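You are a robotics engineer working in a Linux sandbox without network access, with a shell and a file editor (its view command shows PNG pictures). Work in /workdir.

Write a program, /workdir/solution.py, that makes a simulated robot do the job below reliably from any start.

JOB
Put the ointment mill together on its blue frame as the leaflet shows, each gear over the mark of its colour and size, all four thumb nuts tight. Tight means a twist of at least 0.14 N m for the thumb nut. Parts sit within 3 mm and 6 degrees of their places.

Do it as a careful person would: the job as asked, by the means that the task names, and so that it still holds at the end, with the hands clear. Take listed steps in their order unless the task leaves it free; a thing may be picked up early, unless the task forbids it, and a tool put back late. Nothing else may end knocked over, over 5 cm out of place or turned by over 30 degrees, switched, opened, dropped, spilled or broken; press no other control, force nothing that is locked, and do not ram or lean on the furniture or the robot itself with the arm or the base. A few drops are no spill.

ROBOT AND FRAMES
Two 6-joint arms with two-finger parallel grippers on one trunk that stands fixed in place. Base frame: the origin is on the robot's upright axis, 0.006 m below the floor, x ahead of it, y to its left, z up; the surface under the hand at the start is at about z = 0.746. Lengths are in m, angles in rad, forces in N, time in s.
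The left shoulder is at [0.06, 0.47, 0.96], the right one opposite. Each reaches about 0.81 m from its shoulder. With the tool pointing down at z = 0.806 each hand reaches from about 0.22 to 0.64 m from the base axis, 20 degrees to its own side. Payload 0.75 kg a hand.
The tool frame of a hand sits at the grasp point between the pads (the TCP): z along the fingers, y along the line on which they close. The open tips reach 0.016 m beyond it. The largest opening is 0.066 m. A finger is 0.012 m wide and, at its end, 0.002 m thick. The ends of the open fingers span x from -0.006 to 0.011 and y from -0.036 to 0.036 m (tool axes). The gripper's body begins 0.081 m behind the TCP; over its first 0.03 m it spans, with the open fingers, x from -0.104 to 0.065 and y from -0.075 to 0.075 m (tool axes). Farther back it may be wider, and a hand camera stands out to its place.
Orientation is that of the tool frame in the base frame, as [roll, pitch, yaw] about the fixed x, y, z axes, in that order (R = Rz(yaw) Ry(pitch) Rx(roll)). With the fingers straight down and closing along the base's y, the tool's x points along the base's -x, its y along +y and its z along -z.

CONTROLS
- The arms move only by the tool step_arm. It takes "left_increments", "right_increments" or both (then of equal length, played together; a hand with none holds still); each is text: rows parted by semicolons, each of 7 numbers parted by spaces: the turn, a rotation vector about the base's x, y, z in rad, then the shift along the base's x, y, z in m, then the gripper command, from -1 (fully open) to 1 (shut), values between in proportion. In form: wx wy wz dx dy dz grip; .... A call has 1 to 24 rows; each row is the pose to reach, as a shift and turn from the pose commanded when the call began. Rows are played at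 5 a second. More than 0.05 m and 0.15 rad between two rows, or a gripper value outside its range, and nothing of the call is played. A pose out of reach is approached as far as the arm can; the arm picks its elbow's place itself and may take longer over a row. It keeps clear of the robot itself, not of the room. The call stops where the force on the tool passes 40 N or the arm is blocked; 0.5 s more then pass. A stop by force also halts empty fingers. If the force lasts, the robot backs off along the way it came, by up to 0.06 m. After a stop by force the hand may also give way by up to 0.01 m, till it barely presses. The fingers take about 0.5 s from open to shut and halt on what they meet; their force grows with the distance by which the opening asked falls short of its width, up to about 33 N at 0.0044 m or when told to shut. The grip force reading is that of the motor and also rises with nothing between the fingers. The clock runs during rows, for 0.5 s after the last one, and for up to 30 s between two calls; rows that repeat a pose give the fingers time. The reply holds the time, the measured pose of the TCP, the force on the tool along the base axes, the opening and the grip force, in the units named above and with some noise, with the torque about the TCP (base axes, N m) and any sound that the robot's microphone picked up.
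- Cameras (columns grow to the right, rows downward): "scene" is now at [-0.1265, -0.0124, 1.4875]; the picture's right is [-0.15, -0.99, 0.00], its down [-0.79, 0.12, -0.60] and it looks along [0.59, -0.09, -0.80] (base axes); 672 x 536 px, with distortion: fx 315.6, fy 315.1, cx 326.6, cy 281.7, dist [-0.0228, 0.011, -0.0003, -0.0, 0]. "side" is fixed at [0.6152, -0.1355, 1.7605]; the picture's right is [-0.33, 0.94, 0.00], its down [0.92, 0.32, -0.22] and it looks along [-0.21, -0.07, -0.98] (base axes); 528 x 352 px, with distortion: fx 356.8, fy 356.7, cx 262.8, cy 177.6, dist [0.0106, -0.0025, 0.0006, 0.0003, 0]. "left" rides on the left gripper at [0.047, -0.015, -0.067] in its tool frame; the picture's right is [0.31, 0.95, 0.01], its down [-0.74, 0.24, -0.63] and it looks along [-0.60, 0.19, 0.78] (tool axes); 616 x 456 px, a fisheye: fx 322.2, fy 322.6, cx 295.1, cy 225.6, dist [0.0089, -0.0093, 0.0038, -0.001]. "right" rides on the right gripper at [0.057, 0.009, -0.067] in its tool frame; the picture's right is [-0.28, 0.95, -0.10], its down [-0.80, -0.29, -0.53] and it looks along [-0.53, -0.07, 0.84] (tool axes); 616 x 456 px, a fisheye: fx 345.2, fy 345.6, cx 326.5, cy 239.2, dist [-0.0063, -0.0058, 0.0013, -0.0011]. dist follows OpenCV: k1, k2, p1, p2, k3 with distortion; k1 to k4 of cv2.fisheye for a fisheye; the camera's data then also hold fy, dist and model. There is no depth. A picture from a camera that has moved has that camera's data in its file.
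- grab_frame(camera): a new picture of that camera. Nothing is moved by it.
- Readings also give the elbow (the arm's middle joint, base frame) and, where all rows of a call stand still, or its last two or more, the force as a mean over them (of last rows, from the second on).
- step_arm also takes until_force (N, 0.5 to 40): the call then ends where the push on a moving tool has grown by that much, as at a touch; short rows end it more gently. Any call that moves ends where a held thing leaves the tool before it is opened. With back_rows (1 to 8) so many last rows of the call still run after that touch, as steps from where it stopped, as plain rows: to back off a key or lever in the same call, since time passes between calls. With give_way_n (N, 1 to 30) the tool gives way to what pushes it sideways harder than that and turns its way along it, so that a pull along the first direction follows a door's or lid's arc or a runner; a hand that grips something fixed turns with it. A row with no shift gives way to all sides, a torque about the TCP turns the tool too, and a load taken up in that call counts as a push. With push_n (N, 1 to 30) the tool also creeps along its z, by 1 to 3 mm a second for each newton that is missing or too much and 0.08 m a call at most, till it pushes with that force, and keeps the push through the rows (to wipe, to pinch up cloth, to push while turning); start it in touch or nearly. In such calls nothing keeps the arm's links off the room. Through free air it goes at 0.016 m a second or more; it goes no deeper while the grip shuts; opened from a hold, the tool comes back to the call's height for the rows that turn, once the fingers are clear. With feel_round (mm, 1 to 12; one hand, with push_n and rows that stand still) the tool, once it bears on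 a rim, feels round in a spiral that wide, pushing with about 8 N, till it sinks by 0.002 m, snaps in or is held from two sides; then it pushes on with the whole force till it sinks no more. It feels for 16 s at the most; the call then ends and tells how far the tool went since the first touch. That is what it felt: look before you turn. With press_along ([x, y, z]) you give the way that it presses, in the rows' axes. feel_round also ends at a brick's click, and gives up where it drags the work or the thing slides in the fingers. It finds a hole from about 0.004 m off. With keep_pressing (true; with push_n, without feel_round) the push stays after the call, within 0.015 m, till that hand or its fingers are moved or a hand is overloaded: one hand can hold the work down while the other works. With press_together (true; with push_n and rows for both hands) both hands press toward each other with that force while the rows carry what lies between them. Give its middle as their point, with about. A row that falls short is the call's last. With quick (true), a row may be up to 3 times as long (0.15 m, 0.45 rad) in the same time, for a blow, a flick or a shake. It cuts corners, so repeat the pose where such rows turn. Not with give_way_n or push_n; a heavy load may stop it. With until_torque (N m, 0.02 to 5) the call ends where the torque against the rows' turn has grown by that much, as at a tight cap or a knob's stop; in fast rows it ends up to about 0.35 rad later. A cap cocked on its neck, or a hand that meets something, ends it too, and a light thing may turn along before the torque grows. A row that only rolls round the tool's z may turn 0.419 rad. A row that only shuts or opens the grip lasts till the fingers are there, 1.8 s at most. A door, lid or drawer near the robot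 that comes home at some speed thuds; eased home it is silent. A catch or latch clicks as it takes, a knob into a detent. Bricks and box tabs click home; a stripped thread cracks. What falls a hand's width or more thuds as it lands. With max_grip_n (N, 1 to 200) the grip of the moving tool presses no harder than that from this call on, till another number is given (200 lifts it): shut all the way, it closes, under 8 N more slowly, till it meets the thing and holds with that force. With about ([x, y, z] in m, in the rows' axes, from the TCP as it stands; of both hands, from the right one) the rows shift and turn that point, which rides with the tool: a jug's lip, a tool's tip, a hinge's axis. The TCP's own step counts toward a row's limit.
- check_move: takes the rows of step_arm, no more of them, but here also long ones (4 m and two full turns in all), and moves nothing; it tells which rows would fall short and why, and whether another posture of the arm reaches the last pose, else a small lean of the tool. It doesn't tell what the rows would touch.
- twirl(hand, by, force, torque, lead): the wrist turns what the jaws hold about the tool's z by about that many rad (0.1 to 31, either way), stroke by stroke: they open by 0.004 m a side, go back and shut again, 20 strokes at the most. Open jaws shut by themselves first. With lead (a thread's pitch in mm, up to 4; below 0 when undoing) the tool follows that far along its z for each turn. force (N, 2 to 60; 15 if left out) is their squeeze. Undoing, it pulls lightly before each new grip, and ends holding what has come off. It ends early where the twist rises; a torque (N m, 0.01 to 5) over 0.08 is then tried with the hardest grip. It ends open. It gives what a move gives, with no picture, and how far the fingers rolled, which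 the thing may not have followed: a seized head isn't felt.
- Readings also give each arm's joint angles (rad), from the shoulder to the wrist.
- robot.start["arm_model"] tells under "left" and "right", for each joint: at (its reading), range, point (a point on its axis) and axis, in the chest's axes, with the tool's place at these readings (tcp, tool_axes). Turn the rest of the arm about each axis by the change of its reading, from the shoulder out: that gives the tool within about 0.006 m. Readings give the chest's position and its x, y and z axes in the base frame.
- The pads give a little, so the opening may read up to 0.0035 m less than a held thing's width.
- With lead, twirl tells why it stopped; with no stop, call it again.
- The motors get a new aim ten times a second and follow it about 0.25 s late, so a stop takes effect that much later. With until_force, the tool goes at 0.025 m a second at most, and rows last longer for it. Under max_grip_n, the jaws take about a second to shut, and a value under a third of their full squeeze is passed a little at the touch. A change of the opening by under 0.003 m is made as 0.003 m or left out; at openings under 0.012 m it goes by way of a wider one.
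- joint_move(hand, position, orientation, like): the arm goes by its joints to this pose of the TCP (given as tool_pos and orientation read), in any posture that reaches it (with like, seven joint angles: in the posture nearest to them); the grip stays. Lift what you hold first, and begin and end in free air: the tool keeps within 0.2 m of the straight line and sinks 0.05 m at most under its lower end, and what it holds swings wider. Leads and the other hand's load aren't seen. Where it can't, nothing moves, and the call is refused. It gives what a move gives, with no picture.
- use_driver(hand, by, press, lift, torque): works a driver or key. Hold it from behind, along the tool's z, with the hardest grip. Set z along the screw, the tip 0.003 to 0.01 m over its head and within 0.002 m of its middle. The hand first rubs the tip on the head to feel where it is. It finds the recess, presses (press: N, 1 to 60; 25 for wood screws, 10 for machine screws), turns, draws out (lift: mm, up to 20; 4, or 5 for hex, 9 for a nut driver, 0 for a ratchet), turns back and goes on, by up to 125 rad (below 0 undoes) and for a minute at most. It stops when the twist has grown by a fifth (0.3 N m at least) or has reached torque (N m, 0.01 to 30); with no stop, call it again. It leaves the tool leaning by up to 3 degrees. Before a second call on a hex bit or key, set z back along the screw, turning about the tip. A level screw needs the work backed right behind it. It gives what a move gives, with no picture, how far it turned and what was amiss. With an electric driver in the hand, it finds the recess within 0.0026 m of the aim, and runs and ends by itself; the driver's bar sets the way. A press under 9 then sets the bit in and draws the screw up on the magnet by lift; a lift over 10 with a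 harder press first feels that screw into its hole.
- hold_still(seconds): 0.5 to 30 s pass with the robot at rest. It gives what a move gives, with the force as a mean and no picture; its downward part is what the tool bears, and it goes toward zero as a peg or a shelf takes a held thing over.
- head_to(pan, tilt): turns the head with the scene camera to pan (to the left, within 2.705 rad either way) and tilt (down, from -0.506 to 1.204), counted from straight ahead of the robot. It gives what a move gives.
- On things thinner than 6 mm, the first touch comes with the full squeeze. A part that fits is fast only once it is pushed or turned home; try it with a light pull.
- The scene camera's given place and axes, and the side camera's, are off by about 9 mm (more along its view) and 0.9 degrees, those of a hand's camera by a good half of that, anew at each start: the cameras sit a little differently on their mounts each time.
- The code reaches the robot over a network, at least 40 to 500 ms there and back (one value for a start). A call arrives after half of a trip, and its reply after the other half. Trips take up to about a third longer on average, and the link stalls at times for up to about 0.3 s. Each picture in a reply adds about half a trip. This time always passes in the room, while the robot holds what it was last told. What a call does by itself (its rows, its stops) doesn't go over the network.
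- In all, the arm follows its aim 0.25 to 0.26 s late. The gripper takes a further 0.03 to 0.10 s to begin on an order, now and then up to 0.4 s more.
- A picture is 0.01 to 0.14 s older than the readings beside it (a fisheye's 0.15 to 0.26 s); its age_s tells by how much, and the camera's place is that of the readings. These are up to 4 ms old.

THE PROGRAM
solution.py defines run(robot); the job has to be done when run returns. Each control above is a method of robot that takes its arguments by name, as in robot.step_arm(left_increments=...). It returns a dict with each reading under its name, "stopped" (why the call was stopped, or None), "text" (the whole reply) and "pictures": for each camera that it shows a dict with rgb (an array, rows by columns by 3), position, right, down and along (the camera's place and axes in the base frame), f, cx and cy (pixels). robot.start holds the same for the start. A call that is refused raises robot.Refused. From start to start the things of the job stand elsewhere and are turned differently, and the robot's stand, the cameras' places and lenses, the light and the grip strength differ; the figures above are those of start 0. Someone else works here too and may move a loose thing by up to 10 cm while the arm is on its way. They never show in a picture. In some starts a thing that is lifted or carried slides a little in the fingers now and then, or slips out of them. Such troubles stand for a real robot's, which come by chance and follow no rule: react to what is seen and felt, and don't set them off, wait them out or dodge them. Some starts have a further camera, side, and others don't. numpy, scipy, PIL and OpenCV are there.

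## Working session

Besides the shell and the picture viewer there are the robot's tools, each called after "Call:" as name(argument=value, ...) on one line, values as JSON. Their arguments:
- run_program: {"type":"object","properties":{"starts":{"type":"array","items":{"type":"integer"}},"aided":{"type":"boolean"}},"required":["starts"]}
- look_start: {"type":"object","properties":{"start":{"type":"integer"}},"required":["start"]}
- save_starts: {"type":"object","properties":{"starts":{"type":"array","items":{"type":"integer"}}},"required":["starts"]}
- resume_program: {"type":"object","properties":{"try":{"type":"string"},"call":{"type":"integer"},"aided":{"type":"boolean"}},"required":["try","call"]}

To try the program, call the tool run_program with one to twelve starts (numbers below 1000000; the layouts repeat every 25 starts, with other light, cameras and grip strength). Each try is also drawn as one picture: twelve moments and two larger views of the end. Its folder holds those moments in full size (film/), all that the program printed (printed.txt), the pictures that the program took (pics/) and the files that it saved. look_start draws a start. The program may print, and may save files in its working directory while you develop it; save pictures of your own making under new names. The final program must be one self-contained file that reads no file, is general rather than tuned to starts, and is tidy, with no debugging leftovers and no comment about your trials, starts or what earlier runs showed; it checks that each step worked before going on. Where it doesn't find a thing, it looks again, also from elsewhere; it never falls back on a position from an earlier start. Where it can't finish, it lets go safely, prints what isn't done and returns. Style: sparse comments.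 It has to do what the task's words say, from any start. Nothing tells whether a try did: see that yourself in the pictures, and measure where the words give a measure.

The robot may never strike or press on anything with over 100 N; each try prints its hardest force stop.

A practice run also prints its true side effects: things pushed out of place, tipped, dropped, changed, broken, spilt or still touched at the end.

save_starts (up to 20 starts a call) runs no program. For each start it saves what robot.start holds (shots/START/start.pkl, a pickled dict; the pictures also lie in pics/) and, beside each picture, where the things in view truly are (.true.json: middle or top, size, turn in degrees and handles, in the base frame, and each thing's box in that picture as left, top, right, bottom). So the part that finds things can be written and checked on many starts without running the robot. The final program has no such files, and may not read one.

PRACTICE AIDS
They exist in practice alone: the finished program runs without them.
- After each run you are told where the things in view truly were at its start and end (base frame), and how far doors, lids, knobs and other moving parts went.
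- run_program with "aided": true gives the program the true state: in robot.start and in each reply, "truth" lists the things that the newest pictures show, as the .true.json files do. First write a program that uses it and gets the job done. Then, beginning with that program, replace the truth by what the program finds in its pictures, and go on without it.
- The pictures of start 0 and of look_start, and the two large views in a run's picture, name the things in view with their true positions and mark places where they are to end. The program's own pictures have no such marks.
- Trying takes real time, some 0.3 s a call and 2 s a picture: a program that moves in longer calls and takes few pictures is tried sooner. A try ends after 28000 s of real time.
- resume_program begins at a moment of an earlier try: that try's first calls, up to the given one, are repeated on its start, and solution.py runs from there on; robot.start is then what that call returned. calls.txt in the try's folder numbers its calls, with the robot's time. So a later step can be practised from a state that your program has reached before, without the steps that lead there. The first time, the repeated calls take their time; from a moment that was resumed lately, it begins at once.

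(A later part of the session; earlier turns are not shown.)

```bash
cd /workdir && cat src/b_shape.py src/c_models.py
```

```text
# ---------------------------------------------------------------- shapes

PAINTS = ("blue", "yellow", "red", "green", "brass", "black", "white", "steel")


class Shape:
    """A solid made of convex pieces (given in mm), sampled along the edges that a camera can see."""

    def __init__(self, spacing=3.0, creases=0.5):
        self.spacing, self.creases = spacing, creases
        self.pieces, self.planes, self.paints, self.rows, self.wire = [], [], [], [], []

    def _sample(self, centres, tangents, n1=0.0, n2=0.0, radius=0.0, side=0.0, piece=-1, weight=1.0):
        rows = np.zeros((len(centres), 16))
        rows[:, 0:3], rows[:, 3:6], rows[:, 6:9], rows[:, 9:12] = centres, tangents, n1, n2
        rows[:, 12:] = radius, side, piece, weight
        self.rows.append(rows)

    def _between(self, a, b, spacing=None):
        count = max(1, round(norm(b - a) / (spacing or self.spacing)))
        return a + (np.arange(count)[:, None] + 0.5) / count * (b - a)

    def _spokes(self, axis, radius, count=None):
        count = count or max(12, round(2 * np.pi * radius / self.spacing))
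        u = unit(np.cross(axis, np.eye(3)[np.argmin(abs(axis))]))
        angle = np.arange(count)[:, None] * 2 * np.pi / count
        return np.cos(angle) * u + np.sin(angle) * np.cross(axis, u)

    def solid(self, corners, paint):
        hull = ConvexHull(corners)
        self.pieces.append(hull.points[hull.vertices])
        self.planes.append(np.unique(hull.equations.round(5), axis=0))
        self.paints.append(paint)
        edges = [(*hull.points[np.intersect1d(hull.simplices[i], hull.simplices[j])], *hull.equations[[i, j], :3])
                 for i, neighbours in enumerate(hull.neighbors) for j in neighbours[neighbours > i]
                 if hull.equations[i, :3] @ hull.equations[j, :3] < 0.97]
        self.wire += [self.pieces[-1]] + [self._between(a, b, 5.0) for a, b, _, _ in edges]
        return edges

    def block(self, corners, paint, bevel=0.0):
        for a, b, n1, n2 in self.solid(np.array(corners, float), paint):
            if norm(b - a) > 3.1:
                centres = self._between(a, b) - bevel * (n1 + n2) / (1 + n1 @ n2)
                self._sample(centres, unit(b - a), n1, n2, bevel, piece=len(self.pieces) - 1)

    def box(self, xs, ys, zs, paint, bevel=0.0):
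        self.block(list(itertools.product(xs, ys, zs)), paint, bevel)

    def prism(self, xs, outline, paint, bevel=0.0):
        self.block([(x, y, z) for x in xs for y, z in outline], paint, bevel)

    def drum(self, a, b, radius, paint, bevel=0.0, weight=1.0, rims=(True, True)):
        a, b = np.array(a, float), np.array(b, float)
        axis = unit(b - a)
        rim = radius * self._spokes(axis, radius, 16 if radius > 8 else 8)
        self.solid(np.vstack([a + rim, b + rim]), paint)
        piece = len(self.pieces) - 1
        for side in (-1, 1):
            self._sample(self._between(a + bevel * axis, b - bevel * axis), axis, radius=radius, side=side,
                         piece=piece, weight=weight)
        spokes = self._spokes(axis, radius)
        for end, out, wanted in zip((a, b), (-axis, axis), rims):
            if wanted:
                self._sample(end - bevel * out + (radius - bevel) * spokes, np.cross(axis, spokes), spokes, out,
                             bevel, piece=piece, weight=weight)

    def ring(self, centre, axis, radius, weight=1.0):
        spokes = self._spokes(axis, radius)
        self._sample(np.array(centre) + radius * spokes, np.cross(axis, spokes), axis, axis, weight=weight)

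    def patch(self, xs, ys, z):
        corners = np.array([(xs[0], ys[0], z), (xs[1], ys[0], z), (xs[1], ys[1], z), (xs[0], ys[1], z)], float)
        for a, b in zip(corners, np.roll(corners, 1, 0)):
            self._sample(self._between(a, b), unit(b - a), EZ, EZ)

    def finish(self, folds=1):
        """`folds` tells how often the shape looks about the same in a turn about its z."""
        self.folds = folds
        self.first = np.cumsum([0] + [len(p) for p in self.planes[:-1]])
        self.faces = np.vstack(self.planes) * [1, 1, 1, MM]
        self.pieces = [p * MM for p in self.pieces]
        self.corners = np.vstack(self.pieces)
        self.corners = self.corners[ConvexHull(self.corners).vertices]
        self.middle = (self.corners.min(0) + self.corners.max(0)) / 2
        self.half = self.corners.max(0) - self.middle
        self.reach = norm(self.corners - self.middle).max()
        rows = np.vstack(self.rows)
        rows[:, [0, 1, 2, 12]] *= MM
        rows = rows[self._is_crease(rows)]
        self.centre, self.tangent, self.n1, self.n2 = (rows[:, i:i + 3] for i in (0, 3, 6, 9))
        self.radius, self.side, self.piece, self.weight = rows[:, 12:].T
        wire = np.vstack(self.wire) * MM
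        self.wire = wire[self.distance(wire) > -0.2 * MM]
        self.inside = self._inside()
        return self

    def _inside(self):
        """Points inside the pieces, a fair share of them for each paint."""
        rng, points = np.random.default_rng(0), []
        sizes = np.array([np.prod(np.sort(np.ptp(piece, axis=0))[1:]) for piece in self.pieces])
        for paint in sorted(set(self.paints)):
            chance = sizes * (np.array(self.paints) == paint)
            for i in rng.choice(len(sizes), round(6 + 30 * chance.sum() / sizes.sum()), p=chance / chance.sum()):
                points.append(rng.dirichlet(np.full(len(self.pieces[i]), 3 / len(self.pieces[i]))) @ self.pieces[i])
        return np.array(points)

    def _is_crease(self, rows):
        """False for edges that lie inside the solid or in a flat joint between two pieces."""
        n1, n2 = rows[:, 6:9], rows[:, 9:12]
        corner = rows[:, :3] + rows[:, 12:13] * (n1 + n2) / (1 + (n1 * n2).sum(1, keepdims=True))
        across = np.cross(rows[:, 3:6], n1)
        filled = sum((self.distance(corner + 0.1 * MM * (np.cos(a) * n1 + np.sin(a) * across)) < 0).astype(int)
                     for a in (np.arange(24) + 0.5) * np.pi / 12)
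        return (rows[:, 13] != 0) | (rows[:, 14] < 0) | ((filled != 12) & (filled < 23))

    def distance(self, points):
        """About how far points lie outside the solid (below 0 inside)."""
        height = points @ self.faces[:, :3].T + self.faces[:, 3]
        return np.maximum.reduceat(height, self.first, axis=1).min(1)

    def crossings(self, eye, points, grow):
        """For each point and piece, where the line from the eye enters the piece (0 to 1, or infinity)."""
        start = self.faces[:, :3] @ eye + self.faces[:, 3] - grow
        rate = (points - eye) @ self.faces[:, :3].T
        rate[abs(rate) < 1e-12] = 1e-12
        t = -start / rate
        enter = np.maximum.reduceat(np.where(rate < 0, t, 0), self.first, axis=1)
        leave = np.minimum.reduceat(np.where(rate > 0, t, 1), self.first, axis=1)
        return np.where(np.maximum(enter, 0) < np.minimum(leave, 1), enter, np.inf)

    def surface(self, eye):
        """Points of the surface seen from the eye, and the number of each one's paint."""
        enter = self.crossings(eye, self.inside, 0.1 * MM)
        paints = np.array([PAINTS.index(paint) for paint in self.paints])
        return eye + enter.min(1, keepdims=True) * (self.inside - eye), paints[enter.argmin(1)]

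    def outline(self, eye):
        """The edge points seen from the eye: places, tangents and weights."""
        sight = eye - self.centre
        sight -= (sight * self.tangent).sum(1, keepdims=True) * self.tangent
        lean = np.minimum(self.radius / np.maximum(norm(sight), 1e-9), 1)[:, None]
        sight = unit(sight)
        front1, front2 = (sight * self.n1).sum(1), (sight * self.n2).sum(1)
        bisector = unit(self.n1 + self.n2)
        out = np.cross(self.tangent, sight)
        out *= np.where(self.side != 0, self.side, np.sign((out * bisector).sum(1)))[:, None]
        out = out * np.sqrt(1 - lean ** 2) + sight * lean
        contour = (self.side != 0) | (front1 * front2 < 0)
        points = self.centre + self.radius[:, None] * np.where(contour[:, None], out, bisector)
        weight = self.weight * np.where(contour | (self.piece < 0), 1, self.creases)
        seen = np.flatnonzero(((contour & (lean[:, 0] < 0.9)) | (np.minimum(front1, front2) > 0.1)) & (weight > 0))
        hidden = np.isfinite(self.crossings(eye, points[seen] + 0.6 * MM * sight[seen], -0.4 * MM))
        hidden &= self.piece[seen, None] != np.arange(len(self.pieces))
        seen = seen[~hidden.any(1)]
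        return points[seen], self.tangent[seen], weight[seen]


# ---------------------------------------------------------------- the kit (mm; x right, y to the rear, z up)

def frame_shape():
    s = Shape(4.0)
    s.box((-102, 102), (-119, 119), (0, 12), "blue", 1.2)
    s.box((-53.5, 53.5), (89, 108.7), (12, 57.7), "blue", 0.9)
    teeth = ((-47, -17.6), (5.6, 19.4), (42.6, 56.4), (79.6, 108.7))
    for side in (-1, 1):
        xs = (53.5 * side, 70.2 * side)
        s.box(xs, (-47, 108.7), (12, 70), "blue", 0.9)
        for i, (a, b) in enumerate(teeth):
            s.prism(xs, [(a, 70), (b, 70), (a, 86), (b, 86), (a + 2 * (i > 0), 88.1), (b - 2 * (i < 3), 88.1)],
                    "blue", 0.9)
        for end in (-1, 1):
            s.drum((62 * side, 31 + 69 * end, 88), (62 * side, 31 + 69 * end, 134), 2.9, "steel", 0.8)
            s.drum((87 * side, 31 + 74 * end, 12), (87 * side, 31 + 74 * end, 22), 3, "steel", 0.8)
        s.drum((12 * side, -43, 12), (12 * side, -43, 22), 3, "steel", 0.8)
        s.patch((73.8 * side, 96.3 * side), (-34.3, 96.1), 12.2)
    for side, y, half in ((1, -6, 12), (1, 31, 20.8), (-1, 31, 11), (-1, 68, 22)):
        s.patch((76.2 * side, 93.9 * side), (y - half, y + half), 12.2)
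    s.patch((-97.3, -34.8), (-107.6, -87.1), 12.2)
    s.ring((0, -87.4, 16.6), EZ, 26.4)
    s.ring((0, -87.4, 16.6), EZ, 28.8, 0.5)
    return s.finish()


def roller_shape(red, green):
    s = Shape()
    s.drum((-52.2, 0, 0), (52.2, 0, 0), 18.1, "white", 1.8)
    for side, radius, paint in ((-1, red, "red"), (1, green, "green")):
        s.box((54.3 * side, 69.9 * side), (-10.9, 10.9), (-12.2, 12.2), "brass", 0.3)
        s.box((54.6 * side, 69.7 * side), (-5.9, 5.9), (12.2, 30), "brass", 0.3)
        if radius:
            s.drum((78 * side, 0, 0), (86 * side, 0, 0), radius, paint, weight=0.5)
    return s.finish()


def cradle_shape():
    s = Shape(5.0)
    s.box((-72, 72), (-90, 90), (0, 6), "brass")
    for side in (-1, 1):
        s.box((54 * side, 70 * side), (-88, 88), (6, 24), "brass")
    return s.finish(2)


def bar_shape():
    s = Shape()
    s.box((-9, 9), (-80, 80), (0, 11.9), "steel", 0.3)
    s.drum((0, 18.5, 11.9), (0, 18.5, 21), 2.6, "steel", 0.8)
    for y in (-69, 69):
        s.ring((0, y, 11.9), EZ, 3.2, 1.5)
    return s.finish(2)


def guard_shape():
    s = Shape(4.0)
    s.box((7.8, 11), (-66, 66), (0, 98), "yellow", 1)
    s.box((-11, 11), (-82, 82), (98, 101), "yellow", 1)
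    for end in (-1, 1):
        s.box((-11, 11), (66 * end, 82 * end), (0, 98), "yellow", 1)
    s.box((3.2, 8.8), (-21.7, 21.7), (101, 121), "yellow", 1)
    return s.finish(2)


def hopper_shape():
    s = Shape()
    corners = ((1, 1), (1, -1), (-1, -1), (-1, 1))
    for i in range(4):
        s.block([(a * (x - wall), b * (y - wall), z) for a, b in (corners[i], corners[i - 1])
                 for x, y, z in ((44, 8.1, 0), (50, 23, 42)) for wall in (0, 2.1)], "steel")
    for side in (-1, 1):
        s.box((46.2 * side, 71 * side), (-9.8, 9.8), (18.2, 21.5), "steel")
        s.ring((62 * side, 0, 21.5), EZ, 3.6)
    return s.finish(2)


def chute_shape():
    s = Shape()
    s.box((-21.9, 21.9), (-8.8, 8.8), (0, 42.5), "black", 0.5)
    ends = ((18.6, -28, 41), (48.6, 16, 61.3))
    s.block([(side * x, y, z - d) for x, y, z in ends for side in (-1, 1) for d in (0, 3.3)], "steel")
    for side in (-1, 1):
        s.block([(side * (x - w), y, z + d) for x, y, z in ends for w in (0, 2.6) for d in (0, 11.9)], "steel")
    return s.finish()


def pot_shape():
    s = Shape()
    s.drum((0, 0, 0), (0, 0, 32.1), 25, "steel")
    s.ring((0, 0, 32.1), EZ, 22.2)
    return s.finish(99)


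def nut_shape():
    s = Shape(2.0)
    s.drum((0, 0, 5), (0, 0, 16.2), 13, "black", 2.2)
    s.drum((0, 0, 0), (0, 0, 5), 7.4, "black", rims=(True, False))
    s.ring((0, 0, 16.2), EZ, 2.9)
    s.ring((0, 0, 0), -EZ, 2.9)
    return s.finish(99)


# ---------------------------------------------------------------- the hand (mm, tool axes)

WEDGE = np.array([(-1.5, 0, 15.7), (8.4, 0, 15.7), (8.4, 1.6, 15.7), (-1.5, 1.6, 15.7),
                  (-14.3, 3.4, -21.6), (16, 3.4, -21.6), (16, 17.5, -21.6), (-14.3, 17.5, -21.6)])


def finger_shape(side):
    s = Shape(1.5, creases=0.0)
    knee = [(x, y, -44) for x in (-22, 22) for y in (5.3, 27)]
    root = [(x, y, z) for x, z in ((-24, -50), (30, -49), (34, -58), (-24, -81), (28, -81)) for y in (5.3, 34)]
    for corners in (WEDGE, np.vstack([WEDGE[4:], knee]), np.vstack([knee, root])):
        s.block(corners * [1, side, 1], "black")
    s.finish()
    s.weight = s.weight * (s.centre[:, 2] > -20 * MM)
    return s


def palm_shape():
    s = Shape(8.0)
    s.box((-32, 32), (-75, 75), (-108, -81), "black")
    s.box((-106, -32), (-26, 26), (-142, -93), "black")
    s.box((32, 70), (-30, 30), (-100, -62), "black")
    s.box((-35, 35), (-35, 35), (-230, -108), "black")
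    return s.finish()


def link_shape():
    s = Shape(20.0)
    s.box((-32, 32), (-32, 32), (-320, 0), "black")
    return s.finish()


def stand_shape():
    s = Shape(200.0)
    s.box((0, 172), (-500, 500), (740, 835), "black")
    return s.finish()


TIP = WEDGE[:2].mean(0) * MM
FINGERS = {side: finger_shape(side) for side in (-1, 1)}
PALM, LINK, STAND = palm_shape(), link_shape(), stand_shape()


# ---------------------------------------------------------------- how each part is held and where it goes

Grasp = namedtuple("Grasp", "R point back width play cost")
LEANS = range(-56, 57, 8)


class Kind:
    """A sort of part. It fits its place in `turns` attitudes, meets it `entry` above it and comes in by `gate`."""

    def __init__(self, name, shape, holds, turns=1, entry=0, gate=(0, 0, 0), weight=1.0):
        self.name, self.shape, self.grasps, self.turns, self.weight = name, shape, list(holds), turns, weight
        self.entry, self.gate = entry * MM, np.array(gate) * MM


def grasps(point, across, into, width, play, leans, cost=0.0, tip=TIP):
    """Holds with the fingertips down to `point`, closing along `across` and leaning about that line."""
    for lean, flip in itertools.product(np.array(leans) * DEG, (1, -1)):
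        y, z = flip * across, rot(across * lean) @ into
        R = np.c_[np.cross(y, z), y, z]
        yield Grasp(R, np.array(point) * MM, R @ tip + into * 5 * MM * abs(np.sin(lean)), width * MM, play * MM, cost)


def roller_grasps():
    for x, roll in itertools.product((-15, 0, 15), range(-42, 43, 7)):
        R = rot(EX * roll * DEG)
        yield from grasps(x * EX - 7 * R[:, 2], R[:, 1], -R[:, 2], 36.2, 9, range(-40, 41, 10), abs(x) / 30)


def round_grasps(height, width, play, tip):
    for yaw in range(0, 180, 20):
        yield from grasps(EZ * height, rot(EZ * yaw * DEG) @ EX, -EZ, width, play, range(-40, 41, 10), tip=tip)


def chute_grasps():
    for side, along in itertools.product((-1, 1), (0.35, 0.5, 0.65)):
        point = (side * (17.3 + 30 * along), -28 + 44 * along, 44.5 + 20.3 * along)
        yield from grasps(point, unit((44, -30 * side, 0)), -EZ, 2.2, 14, range(-40, 41, 10), 2 * (0.65 - along))


def stud_grasps():
    """Holds on the two front studs that leave room for the other hand."""
    for side, yaw in itertools.product((-1, 1), range(0, 180, 15)):
        across = rot(EZ * yaw * DEG) @ EY
        for grasp in grasps((62 * side, -38, 119), across, -EZ, 5.8, 26, LEANS, abs(across[0]), TIP - 0.027 * EZ):
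            if (side * (PALM.corners @ grasp.R[0] + grasp.point[0] - grasp.back[0])).min() > 0.028:
                yield grasp


def line_grasps(points, across, width, play, costs):
    return [grasp for point, cost in zip(points, costs)
            for grasp in grasps(point, across, -EZ, width, play, LEANS, cost)]


def roller_kind(name, red, green):
    return Kind(name, roller_shape(red, green), roller_grasps(), 1, 24, (0, 0, 38), 6.0)


FRAME = Kind("frame", frame_shape(), stud_grasps())
DRIVE = roller_kind("drive roller", 12.9, 22.7)
FEED = roller_kind("feed roller", 24.2, 0)
OUTLET = roller_kind("outlet roller", 0, 14.2)
POT = Kind("pot", pot_shape(), round_grasps(15, 50, 16, TIP), 18, 5, (0, -3, 20))
CHUTE = Kind("chute", chute_shape(), chute_grasps(), 1, 10, (0, -4, 26))
GUARD = Kind("guard", guard_shape(), line_grasps([(6, 0, 104)], EX, 5.6, 20, [0]), 1, 10, (12, 0, 26))
BAR = Kind("clamp bar", bar_shape(), line_grasps([(0, y, 2.5) for y in (0, -20, 20)], EX, 18, 12, (0, 1, 1)), 1, 22,
           (0, 0, 38))
NUT = Kind("thumb nut", nut_shape(), round_grasps(3, 26, 14, TIP * EZ), 18, 1, (0, 0, 16))
HOPPER = Kind("hopper", hopper_shape(), line_grasps([(0, 0, 27)], EY, 46, 18, [0]), 2, 9, (0, 0, 32))
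ROLLERS = (DRIVE, FEED, OUTLET)
CRADLE, CRADLE_HEIGHT = cradle_shape(), 36 * MM

# The leaflet's steps: a part, and its place on the frame (x, y, z in mm, turn in degrees).
STEPS = [(DRIVE, (0, 31, 82, 0)), (FEED, (0, 68, 82, 0)), (OUTLET, (0, -6, 82, 0)),
         (POT, (0, -87.4, 12, 0)), (CHUTE, (0, -43, 12, 0)),
         (GUARD, (-87, 31, 12, 180)), (GUARD, (87, 31, 12, 0)),
         (BAR, (-62, 31, 112, 0)), (BAR, (62, 31, 112, 0)),
         *[(NUT, (x, y, 133, 0)) for y in (100, -38) for x in (62, -62)],
         (HOPPER, (0, 49.5, 105.7, 0))]
```

```bash
cd /workdir && cat src/d_belief.py src/e_view.py src/f_fit.py
```

```text
# ---------------------------------------------------------------- what is known, and how well

class Numbers:
    """Unknowns that add up."""

    def __init__(self, value):
        self.value = np.array(value, float)

    def nudge(self, step):
        self.value = self.value + step


class Offset(Numbers):
    """An unknown pose; its error is a shift and a turn in its own axes."""

    def nudge(self, step):
        self.value = self.value @ pose(step[:3], rot(step[3:]))


def twist_matrix(T):
    """Takes a shift and turn in the axes of T to the motion about the base's origin."""
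    R = T[:3, :3]
    return np.block([[R, np.cross(T[:3, 3], R.T).T], [np.zeros((3, 3)), R]])


class Node:
    """A pose that hangs on its parent's."""

    def __init__(self, parent, offset):
        self.parent = parent
        self.offset = offset if isinstance(offset, Offset) else Offset(offset)

    @property
    def T(self):
        return self.offset.value if self.parent is None else self.parent.T @ self.offset.value

    def twists(self):
        return [(self.offset, twist_matrix(self.T))] + (self.parent.twists() if self.parent else [])

    def hang(self, parent, T):
        self.parent, self.offset.value = parent, inv(parent.T) @ T

    @contextlib.contextmanager
    def supposed(self, T):
        kept = self.offset.value
        self.hang(self.parent, T)
        try:
            yield
        finally:
            self.offset.value = kept


class Solid:
    """A shape at a fixed pose."""

    def __init__(self, shape, T, scale=1.0):
        self.shape, self.T, self.scale = shape, T, scale
        self.middle = self.world(shape.middle)

    def local(self, points):
        return (points - self.T[:3, 3]) @ self.T[:3, :3] / self.scale

    def world(self, points):
        return apply(self.T, np.asarray(points) * self.scale)

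    def hides(self, eye, points, grow):
        eye, points = self.local(eye), self.local(points)
        near = norm(np.cross(unit(points - eye), self.shape.middle - eye)) < self.shape.reach + grow
        if near.any():
            near[near] = np.isfinite(self.shape.crossings(eye, points[near], grow)).any(1)
        return near

    def distance(self, points, enough):
        """How near the points come, or `enough` where all are farther off."""
        points = self.local(points)
        near = (abs(points - self.shape.middle) < self.shape.half + enough).all(1)
        return min(enough, self.shape.distance(points[near]).min()) if near.any() else enough

    def clearance(self, other, enough):
        if norm(self.middle - other.middle) > self.shape.reach + other.shape.reach + enough:
            return enough
        return min(a.distance(b.world(b.shape.wire), enough) for a, b in ((self, other), (other, self)))


class Body(Node):
    """A thing whose pose is being estimated."""

    def __init__(self, name, shape, parent, offset, scale=None):
        super().__init__(parent, offset)
        self.name, self.shape, self.scale = name, shape, scale or Numbers([1.0])

    def solid(self, T=None):
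        return Solid(self.shape, self.T if T is None else T, self.scale.value[0])


class Belief:
    """The joint covariance of all unknowns."""

    def __init__(self):
        self.owners, self.cov = [], np.zeros((0, 0))

    def slot(self, unknown):
        return np.array([i for i, owner in enumerate(self.owners) if owner is unknown], int)

    def drop(self, unknown):
        keep = [i for i, owner in enumerate(self.owners) if owner is not unknown]
        self.owners, self.cov = [self.owners[i] for i in keep], self.cov[np.ix_(keep, keep)]

    def fix(self, unknown):
        """Takes an unknown's value as certain."""
        slot = self.slot(unknown)
        self.cov = self.cov - self.cov[:, slot] @ np.linalg.pinv(self.cov[np.ix_(slot, slot)], 1e-9) @ self.cov[slot]
        self.drop(unknown)

    def loosen(self, unknown, spread):
        """Adds independent errors, given as standard deviations or as the columns of a matrix."""
        spread = np.diag(spread) if np.ndim(spread) == 1 else spread
        if unknown not in self.owners:
            self.owners = self.owners + [unknown] * len(spread)
        self.cov = np.pad(self.cov, (0, len(self.owners) - len(self.cov)))
        self.cov[np.ix_(self.slot(unknown), self.slot(unknown))] += spread @ spread.T

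    def start(self, unknown, spread):
        self.drop(unknown)
        self.loosen(unknown, spread)

    def pass_on(self, old, keep, spread):
        """A new offset that keeps a share of the old one, which stays as it is from now on."""
        new = Offset(nudged(np.eye(4), keep * gap(old.value, np.eye(4))))
        factor = np.array([keep if owner is old else 1.0 for owner in self.owners])
        self.owners = [new if owner is old else owner for owner in self.owners]
        self.cov = self.cov * np.outer(factor, factor)
        self.loosen(new, np.sqrt(1 - keep ** 2) * spread)
        return new

    def matrix(self, terms):
        result = np.zeros((len(terms[0][1]), len(self.owners)))
        for unknown, block in terms:
            if unknown in self.owners:
                result[:, self.slot(unknown)] += block
        return result

    def root(self):
        values, vectors = np.linalg.eigh(self.cov)
        return vectors * np.sqrt(np.maximum(values, 0))

    def nudge(self, step):
        for unknown in dict.fromkeys(self.owners):
            unknown.nudge(step[self.slot(unknown)])

    def snapshot(self):
        return self.owners, self.cov, {unknown: unknown.value for unknown in self.owners}

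    def restore(self, snapshot):
        self.owners, self.cov, values = snapshot
        for unknown, value in values.items():
            unknown.value = value


# ---------------------------------------------------------------- pictures

BINS = 8
# For each paint, the range of hue, saturation and brightness against the room's white.
COLOURS = (((185, 0.2, 0), (228, 1, 9)), ((36, 0.38, 0.3), (62, 1, 9)), ((-20, 0.35, 0), (20, 1, 9)),
           ((95, 0.25, 0), (160, 1, 9)), ((20, 0.33, 0), (52, 1, 9)), ((-60, 0, 0), (300, 0.22, 0.6)),
           ((-60, 0, 0.6), (300, 0.2, 9)), ((-60, 0, 0), (300, 0.22, 9)))


def camera_pose(picture):
    u, _, vt = np.linalg.svd(np.array([picture["right"], picture["down"], picture["along"]]).T)
    return pose(picture["position"], u @ vt)


def bin_of(normals):
    return np.rint(np.arctan2(normals[..., 1], normals[..., 0]) * BINS / np.pi).astype(int) % BINS


class View:
    """A picture with its lens, its camera and the parts of the robot that block it."""

    def __init__(self, picture, camera, blockers=()):
        self.camera, self.blockers, self.T = camera, list(blockers), camera.T
        self.rgb = np.ascontiguousarray(picture["rgb"], dtype=np.uint8)
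        self.size = np.array(self.rgb.shape[1::-1])
        self.focal = np.array([picture["f"], picture.get("fy", picture["f"])])
        self.centre = np.array([picture["cx"], picture["cy"]])
        self.fisheye = picture.get("model") == "fisheye"
        self.dist = np.r_[picture.get("dist", ()), np.zeros(5)]
        self.image = cv2.GaussianBlur(np.sqrt(self.rgb.astype(np.float32) + 12) * 20, (0, 0), 0.6)
        self.free = np.zeros(self.rgb.shape[:2], np.uint8)
        self.free[3:-3, 3:-3] = 1
        if self.fisheye:
            rows, columns = np.indices(self.free.shape)
            self.free[np.hypot(columns - self.size[0] / 2, rows - self.size[1] / 2) > 0.44 * norm(self.size)] = 0
        self.distances, self.paints = self._edge_distances(), self._paints()

    def _paints(self):
        smooth = cv2.GaussianBlur(self.rgb.astype(np.float32), (0, 0), 1) + 1
        pixels = smooth[::4, ::4].reshape(-1, 3)
        pixels = pixels[pixels.max(1) >= 0.7 * np.percentile(pixels.max(1), 90)]
        paleness = pixels.min(1) / pixels.max(1)
        hsv = cv2.cvtColor(smooth / np.median(pixels[paleness >= min(0.75, np.median(paleness))], 0), cv2.COLOR_RGB2HSV)
        hsv[..., 0] = (hsv[..., 0] + 60) % 360 - 60
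        return np.array([cv2.inRange(hsv, np.array(low, float), np.array(high, float)) > 0 for low, high in COLOURS])

    def _edge_distances(self):
        """For each direction, how many pixels it is to the nearest edge that runs that way."""
        smooth = cv2.GaussianBlur(self.image, (0, 0), 0.6)
        dx, dy = cv2.Sobel(smooth, cv2.CV_32F, 1, 0), cv2.Sobel(smooth, cv2.CV_32F, 0, 1)
        channel = np.hypot(dx, dy).argmax(2)[..., None]
        dx, dy = (np.take_along_axis(d, channel, 2)[..., 0] for d in (dx, dy))
        low = max(14.0, 2.5 * np.percentile(np.hypot(dx, dy), 30))
        edges = cv2.Canny((4 * dx).astype(np.int16), (4 * dy).astype(np.int16), 4 * low, 8 * low, L2gradient=True) > 0
        angle = np.arctan2(dy, dx)
        return np.array([cv2.distanceTransform(np.uint8(~edges | (abs(np.sin(angle - k * np.pi / BINS)) > 0.34)),
                                               cv2.DIST_L2, 3) for k in range(BINS)])

    def uncovered(self, solids):
        mask = self.free.copy()
        for solid in solids:
            for piece in solid.shape.pieces:
                corners = solid.world((piece[:, None] + piece[::2]).reshape(-1, 3) / 2)
                corners = corners[(corners - self.eye) @ self.T[:3, 2] > 0.01]
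                if len(corners):
                    cv2.fillConvexPoly(mask, cv2.convexHull(np.rint(self.project(corners)).astype(np.int32)), 0)
        return cv2.erode(mask, np.ones((3, 3), np.uint8))

    def evidence(self, solids, width):
        """For each edge direction and each paint, what a pixel says for it where the solids don't explain it."""
        near = 1 / (1 + (self.distances / np.float32(width)) ** 2)
        edges = [layer - cv2.blur(layer, (int(10 * width) | 1,) * 2) for layer in near]
        return np.concatenate([edges, self.paints - np.float32(0.6)]) * self.uncovered(solids)

    def refresh(self):
        self.T = self.camera.T
        return self

    def moved(self, T):
        """The same lens at another pose."""
        view = copy.copy(self)
        view.T = T
        return view

    @property
    def eye(self):
        return self.T[:3, 3]

    def _lens(self, points):
        x, y, z = np.moveaxis(points, -1, 0)
        k = self.dist
        if self.fisheye:
            r = np.maximum(np.hypot(x, y), 1e-9)
            angle = np.arctan2(r, z)
            a2 = np.minimum(angle * angle, 2)
            gain = angle * (1 + a2 * (k[0] + a2 * (k[1] + a2 * (k[2] + a2 * k[3])))) / r
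            return np.stack([x * gain, y * gain], -1)
        x, y = x / np.maximum(z, 1e-3), y / np.maximum(z, 1e-3)
        r2 = np.minimum(x * x + y * y, 3)
        gain = 1 + r2 * (k[0] + r2 * (k[1] + r2 * k[4])) + 2 * k[2] * y + 2 * k[3] * x
        return np.stack([x * gain + k[3] * r2, y * gain + k[2] * r2], -1)

    def project(self, points):
        return self._lens((points - self.eye) @ self.T[:3, :3]) * self.focal + self.centre

    def rays(self, pixels):
        wanted = (np.asarray(pixels, float) - self.centre) / self.focal
        guess = wanted.copy()
        for _ in range(5):
            r = np.maximum(norm(guess), 1e-9)[..., None]
            ray = np.concatenate([guess, r / np.tan(r) if self.fisheye else np.ones_like(r)], -1)
            guess = guess + wanted - self._lens(ray)
        return unit(ray) @ self.T[:3, :3].T

    def cell(self, pixels):
        index = np.clip(np.rint(pixels), 0, self.size - 1).astype(np.intp)
        return index[..., 1], index[..., 0]

    def shows(self, pixels):
        return self.free[self.cell(pixels)] > 0

    def sees(self, points, solids):
        keep = self.shows(self.project(points))
        for solid in solids:
            if keep.any():
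                keep[keep] = ~solid.hides(self.eye, points[keep] + 2 * MM * unit(self.eye - points[keep]), 0.3 * MM)
        return keep

    def edges(self, solid, others=(), framed=True):
        """The visible edge points of a solid: places, normals in the picture and weights."""
        points, tangents, weights = solid.shape.outline(solid.local(self.eye))
        points, tangents = solid.world(points), tangents @ solid.T[:3, :3].T
        spread = norm(np.cross(unit(points - self.eye), tangents))
        keep = (spread > 0.2) & (self.sees(points, others) if framed else True)
        points, tangents = points[keep], tangents[keep]
        along = unit(self.project(points + 1e-4 * tangents) - self.project(points))
        return points, along[:, ::-1] * [-1, 1], (weights * np.minimum(1, 1.5 * spread))[keep]

    def slopes(self, points, origin):
        """Pixels that each point moves for a shift, a turn about the base's origin and a growth from `origin`."""
        pixels = self.project(points)
        g = np.stack([self.project(points + 1e-5 * e) - pixels for e in np.eye(3)], 2) / 1e-5
        return np.concatenate([g, np.cross(points[:, None], g), g @ (points - origin)[..., None]], 2)

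    def steps(self, pixels, normals, span, count=4):
        """Offsets and strengths (0 to 1) of the clearest changes of colour along each normal."""
        offsets = np.arange(-span - 1.5, span + 1.6, 0.5)
        line = pixels[:, None] + offsets[:, None] * normals[:, None]
        along = (normals[:, ::-1] * [1, -1])[:, None]
        profile = sum(cv2.remap(self.image, (line + d * along).astype(np.float32), None, cv2.INTER_CUBIC,
                                borderMode=cv2.BORDER_REPLICATE) for d in (-1.5, -0.5, 0.5, 1.5)) / 4
        change = norm(profile[:, 2:] - profile[:, :-2]) / np.sqrt(3)
        before, here, after = change[:, :-2], change[:, 1:-1], change[:, 2:]
        nearby = cv2.dilate(change, np.ones((1, 11), np.uint8))[:, 1:-1]
        peak = (here > before) & (here >= after) & (here > 0.35 * nearby) & self.shows(line[:, 2:-2])
        place = offsets[2:-2] + 0.25 * (after - before) / np.maximum(2 * here - before - after, 1e-6)
        strength = np.where(peak, here, 0)
        best = np.argsort(-strength, 1)[:, :count]
        strength = np.take_along_axis(strength, best, 1)
        return np.where(strength > 0, np.take_along_axis(place, best, 1), 99), strength ** 2 / (strength ** 2 + 12)


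# ---------------------------------------------------------------- fitting bodies to pictures

class Sighting:
    """The edges of one body in one view, and how they move with the unknowns."""

    def __init__(self, belief, root, view, body, others):
        solid = body.solid()
        hiding = [other.solid() for other in others + view.blockers if other is not body]
        points, self.normals, self.weights = view.refresh().edges(solid, hiding)
        self.view, self.pixels = view, view.project(points)
        self.slopes = view.slopes(points, solid.T[:3, 3])
        self.across = (self.slopes * self.normals[..., None]).sum(1)
        motion = belief.matrix(body.twists()) - belief.matrix(view.camera.twists())
        self.motion = np.vstack([motion, belief.matrix([(body.scale, np.eye(1) / solid.scale)])]) @ root
        middle = points.mean(0) if len(points) else solid.middle
        blur = 0.1 * MM + 0.0005 * norm(middle - view.eye)
        floor = np.zeros((7, 7))
        floor[:6, :6] = twist_matrix(pose(middle)) * np.repeat([blur, blur / body.shape.reach], 3)
        floor[:, 6] = np.r_[solid.T[:3, 3] - middle, 0, 0, 0, 1] * blur / body.shape.reach
        self.floor = floor @ floor.T


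def align(sightings, rng):
    """Searches the range that the belief allows for the step that lays the edges on those of the pictures."""
    picks = [rng.permutation(len(s.pixels))[:220] for s in sightings]
    moves = [(s.slopes[p] @ s.motion) for s, p in zip(sightings, picks)]
    stacked = np.concatenate(moves)
    _, sizes, axes = np.linalg.svd(stacked.reshape(-1, stacked.shape[2]), full_matrices=False)
    sizes = sizes / np.sqrt(len(stacked))
    axes, sizes = axes[sizes > 0.7], sizes[sizes > 0.7]
    if not len(sizes) or sizes[0] < 1.5:
        return np.zeros(stacked.shape[2])
    moves = [m @ axes.T for m in moves]

    def merit(steps, width):
        total = 0
        for s, p, m in zip(sightings, picks, moves):
            cells = s.view.cell(s.pixels[p] + np.einsum("pak,nk->npa", m, steps, optimize=True))
            total = total + 1 / (1 + (s.view.distances[(bin_of(s.normals[p]), *cells)] / width) ** 2) @ s.weights[p]
        return total / len(stacked) - 0.004 * (steps ** 2).sum(1)

    steps = np.vstack([np.zeros(len(sizes)), 1.3 * rng.normal(size=(2500, len(sizes)))])
    for width in np.geomspace(max(2.0, sizes[0] / 4), 1.2, 7):
        best = steps[np.argsort(-merit(steps, width))[:40]]
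        scatter = rng.normal(size=(800, len(sizes))) * np.minimum(0.6 * width / sizes, 0.6)
        steps = np.vstack([best, np.tile(best, (20, 1)) + scatter])
    return best[0] @ axes


def match(sightings, moved, span, widths):
    """Least squares on the nearest edges; gives the step, its information and the share of edges that agree."""
    found = [s.view.steps(s.pixels, s.normals, span) for s in sightings]
    own = [np.zeros(7) for _ in sightings]
    for width in np.repeat(widths, 2):
        information, pull, terms, shares = np.eye(len(moved)), -moved, [], []
        for s, (offsets, strengths), twist in zip(sightings, found, own):
            fits = strengths * np.exp(-0.5 * ((offsets - (s.across @ twist)[:, None]) / width) ** 2)
            weights = s.weights * fits.max(1)
            weighted = s.across.T * weights * 0.3 / width ** 2
            h, c = weighted @ s.across, weighted @ offsets[np.arange(len(fits)), fits.argmax(1)]
            soften = np.linalg.inv(np.eye(7) + h @ s.floor)
            terms.append((soften @ h, soften @ c))
            information = information + s.motion.T @ terms[-1][0] @ s.motion
            pull = pull + s.motion.T @ terms[-1][1]
            shares.append(weights.sum())
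        step = np.linalg.solve(information, pull)
        own = [s.motion @ step + s.floor @ (c - h @ s.motion @ step) for s, (h, c) in zip(sightings, terms)]
    return step, information, sum(shares) / sum(s.weights.sum() for s in sightings)


def fit(belief, pairs, others=(), search=True):
    """Updates the belief from (view, body) pairs; gives the share of edges that agree and how many there are."""
    root, moved = belief.root(), np.zeros(len(belief.owners))
    for span, widths in [(0, None)] * search + [(7, (3, 2, 1.4)), (4, (1.4, 1.0))]:
        sightings = [Sighting(belief, root, view, body, list(others)) for view, body in pairs]
        sightings = [s for s in sightings if s.weights.sum() > 8]
        if not sightings:
            return 0.0, 0.0
        if widths is None:
            step = align(sightings, np.random.default_rng(0))
        else:
            step, information, share = match(sightings, moved, span, widths)
        belief.nudge(root @ step)
        moved = moved + step
    cov = root @ np.linalg.solve(information, root.T)
    belief.cov = (cov + cov.T) / 2
    return share, sum(s.weights.sum() for s in sightings)


def paint_share(views, body, others):
    """How well the colours agree, for the paint that agrees least."""
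    solid, hits, counts = body.solid(), np.zeros(len(PAINTS)), np.zeros(len(PAINTS))
    for view in views:
        points, paints = body.shape.surface(solid.local(view.refresh().eye))
        points = solid.world(points)
        seen = view.sees(points, [other.solid() for other in others + view.blockers if other is not body])
        np.add.at(hits, paints, seen * view.paints[(paints, *view.cell(view.project(points)))])
        np.add.at(counts, paints, seen)
    return min(((hits + 2) / (counts + 2))[PAINTS.index(paint)] for paint in body.shape.paints
               if paint != "steel" or set(body.shape.paints) == {"steel"})


TILE, CELLS = 0.14, 29
OFFSETS = np.array(list(itertools.product(np.linspace(-1, 1, CELLS), repeat=2)))
KNOTS = np.array(list(itertools.product((-1, 0, 1), (-1, 0, 1), (0,))))
BLEND = np.prod([np.where(k == 0, 1 - u * u, u * (u + k) / 2)
                 for u, k in zip(OFFSETS.T[..., None], KNOTS.T)], 0).astype(np.float32)


def tile_merit(view, evidence, solid):
    """How well the picture bears out the solid at each cell of the tile around it."""
    points, normals, weights = view.edges(solid, framed=False)
    every = slice(None, None, len(points) // 70 + 1)
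    spots, paints = solid.shape.surface(solid.local(view.eye))
    points = np.vstack([points[every], solid.world(spots[::2])])
    layers = np.r_[bin_of(normals[every]), BINS + paints[::2]]
    weights = np.r_[weights[every] / weights[every].sum(), np.full(len(spots[::2]), 0.35 / len(spots[::2]))]
    knots = view.project(points + KNOTS[:, None] * TILE / 2).astype(np.float32) + np.float32(0.5)
    columns, rows = (np.clip(BLEND @ knots[..., i], 0, int(view.size[i]) - 1).astype(np.int32) for i in (0, 1))
    return evidence.take((layers * view.size[1] + rows) * view.size[0] + columns) @ weights.astype(np.float32)


def scan(views, body, rest, region, others):
    """The poses on the table, turned from `rest` about the upright, at which the body shows best."""
    others = [other.solid() for other in others if other is not body]
    hiding = [others + [b.solid() for b in view.refresh().blockers] for view in views]
    arc = 2 * np.pi / body.shape.folds
    count = int(arc * norm(apply(rest, body.shape.corners)[:, :2]).max() / (7 * MM)) + 1
    wanted = [PAINTS.index(paint) for paint in set(body.shape.paints)]
    evidence, peaks = {}, []
    for x, y in itertools.product(*(np.arange(low + TILE / 2, high + TILE / 2 - MM, TILE) for low, high in region)):
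        height = apply(rest, body.shape.middle)[2]
        probes = np.c_[OFFSETS[::4] * (TILE / 2 + 0.7 * body.shape.reach) + (x, y), np.full(len(OFFSETS[::4]), height)]
        seen = [view.sees(probes, solids) for view, solids in zip(views, hiding)]
        worth = [s.mean() ** 2 / max(0.3, norm(view.eye - (x, y, height))) for view, s in zip(views, seen)]
        chosen = [i for i in np.argsort(worth)[::-1][:3] if seen[i].mean() > 0.15]
        shown = [views[i].paints[(slice(None), *views[i].cell(views[i].project(probes[seen[i]])))] for i in chosen]
        if not chosen or not np.hstack(shown)[wanted].any(1).all():
            continue
        for i in chosen:
            if i not in evidence:
                evidence[i] = views[i].evidence(hiding[i], np.clip(0.7 / (views[i].eye[2] - height), 1.2, 4))
        yaws = np.arange(count) * arc / count
        merits = np.array([np.mean([tile_merit(views[i], evidence[i], body.solid(flat_pose(x, y, 0, yaw) @ rest))
                                    for i in chosen], 0) for yaw in yaws])
        best = merits.max(0).reshape(CELLS, CELLS)
        for cell in np.flatnonzero(best == cv2.dilate(best, np.ones((5, 5), np.uint8))):
            T = flat_pose(*(OFFSETS[cell] * TILE / 2 + (x, y)), 0, yaws[merits[:, cell].argmax()]) @ rest
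            peaks.append((best.flat[cell], T))
    poses = []
    for _, T in sorted(peaks, key=lambda peak: -peak[0])[:80]:
        if all(norm(T[:2, 3] - known[:2, 3]) > 0.018 for known in poses):
            poses.append(T)
    return poses
```

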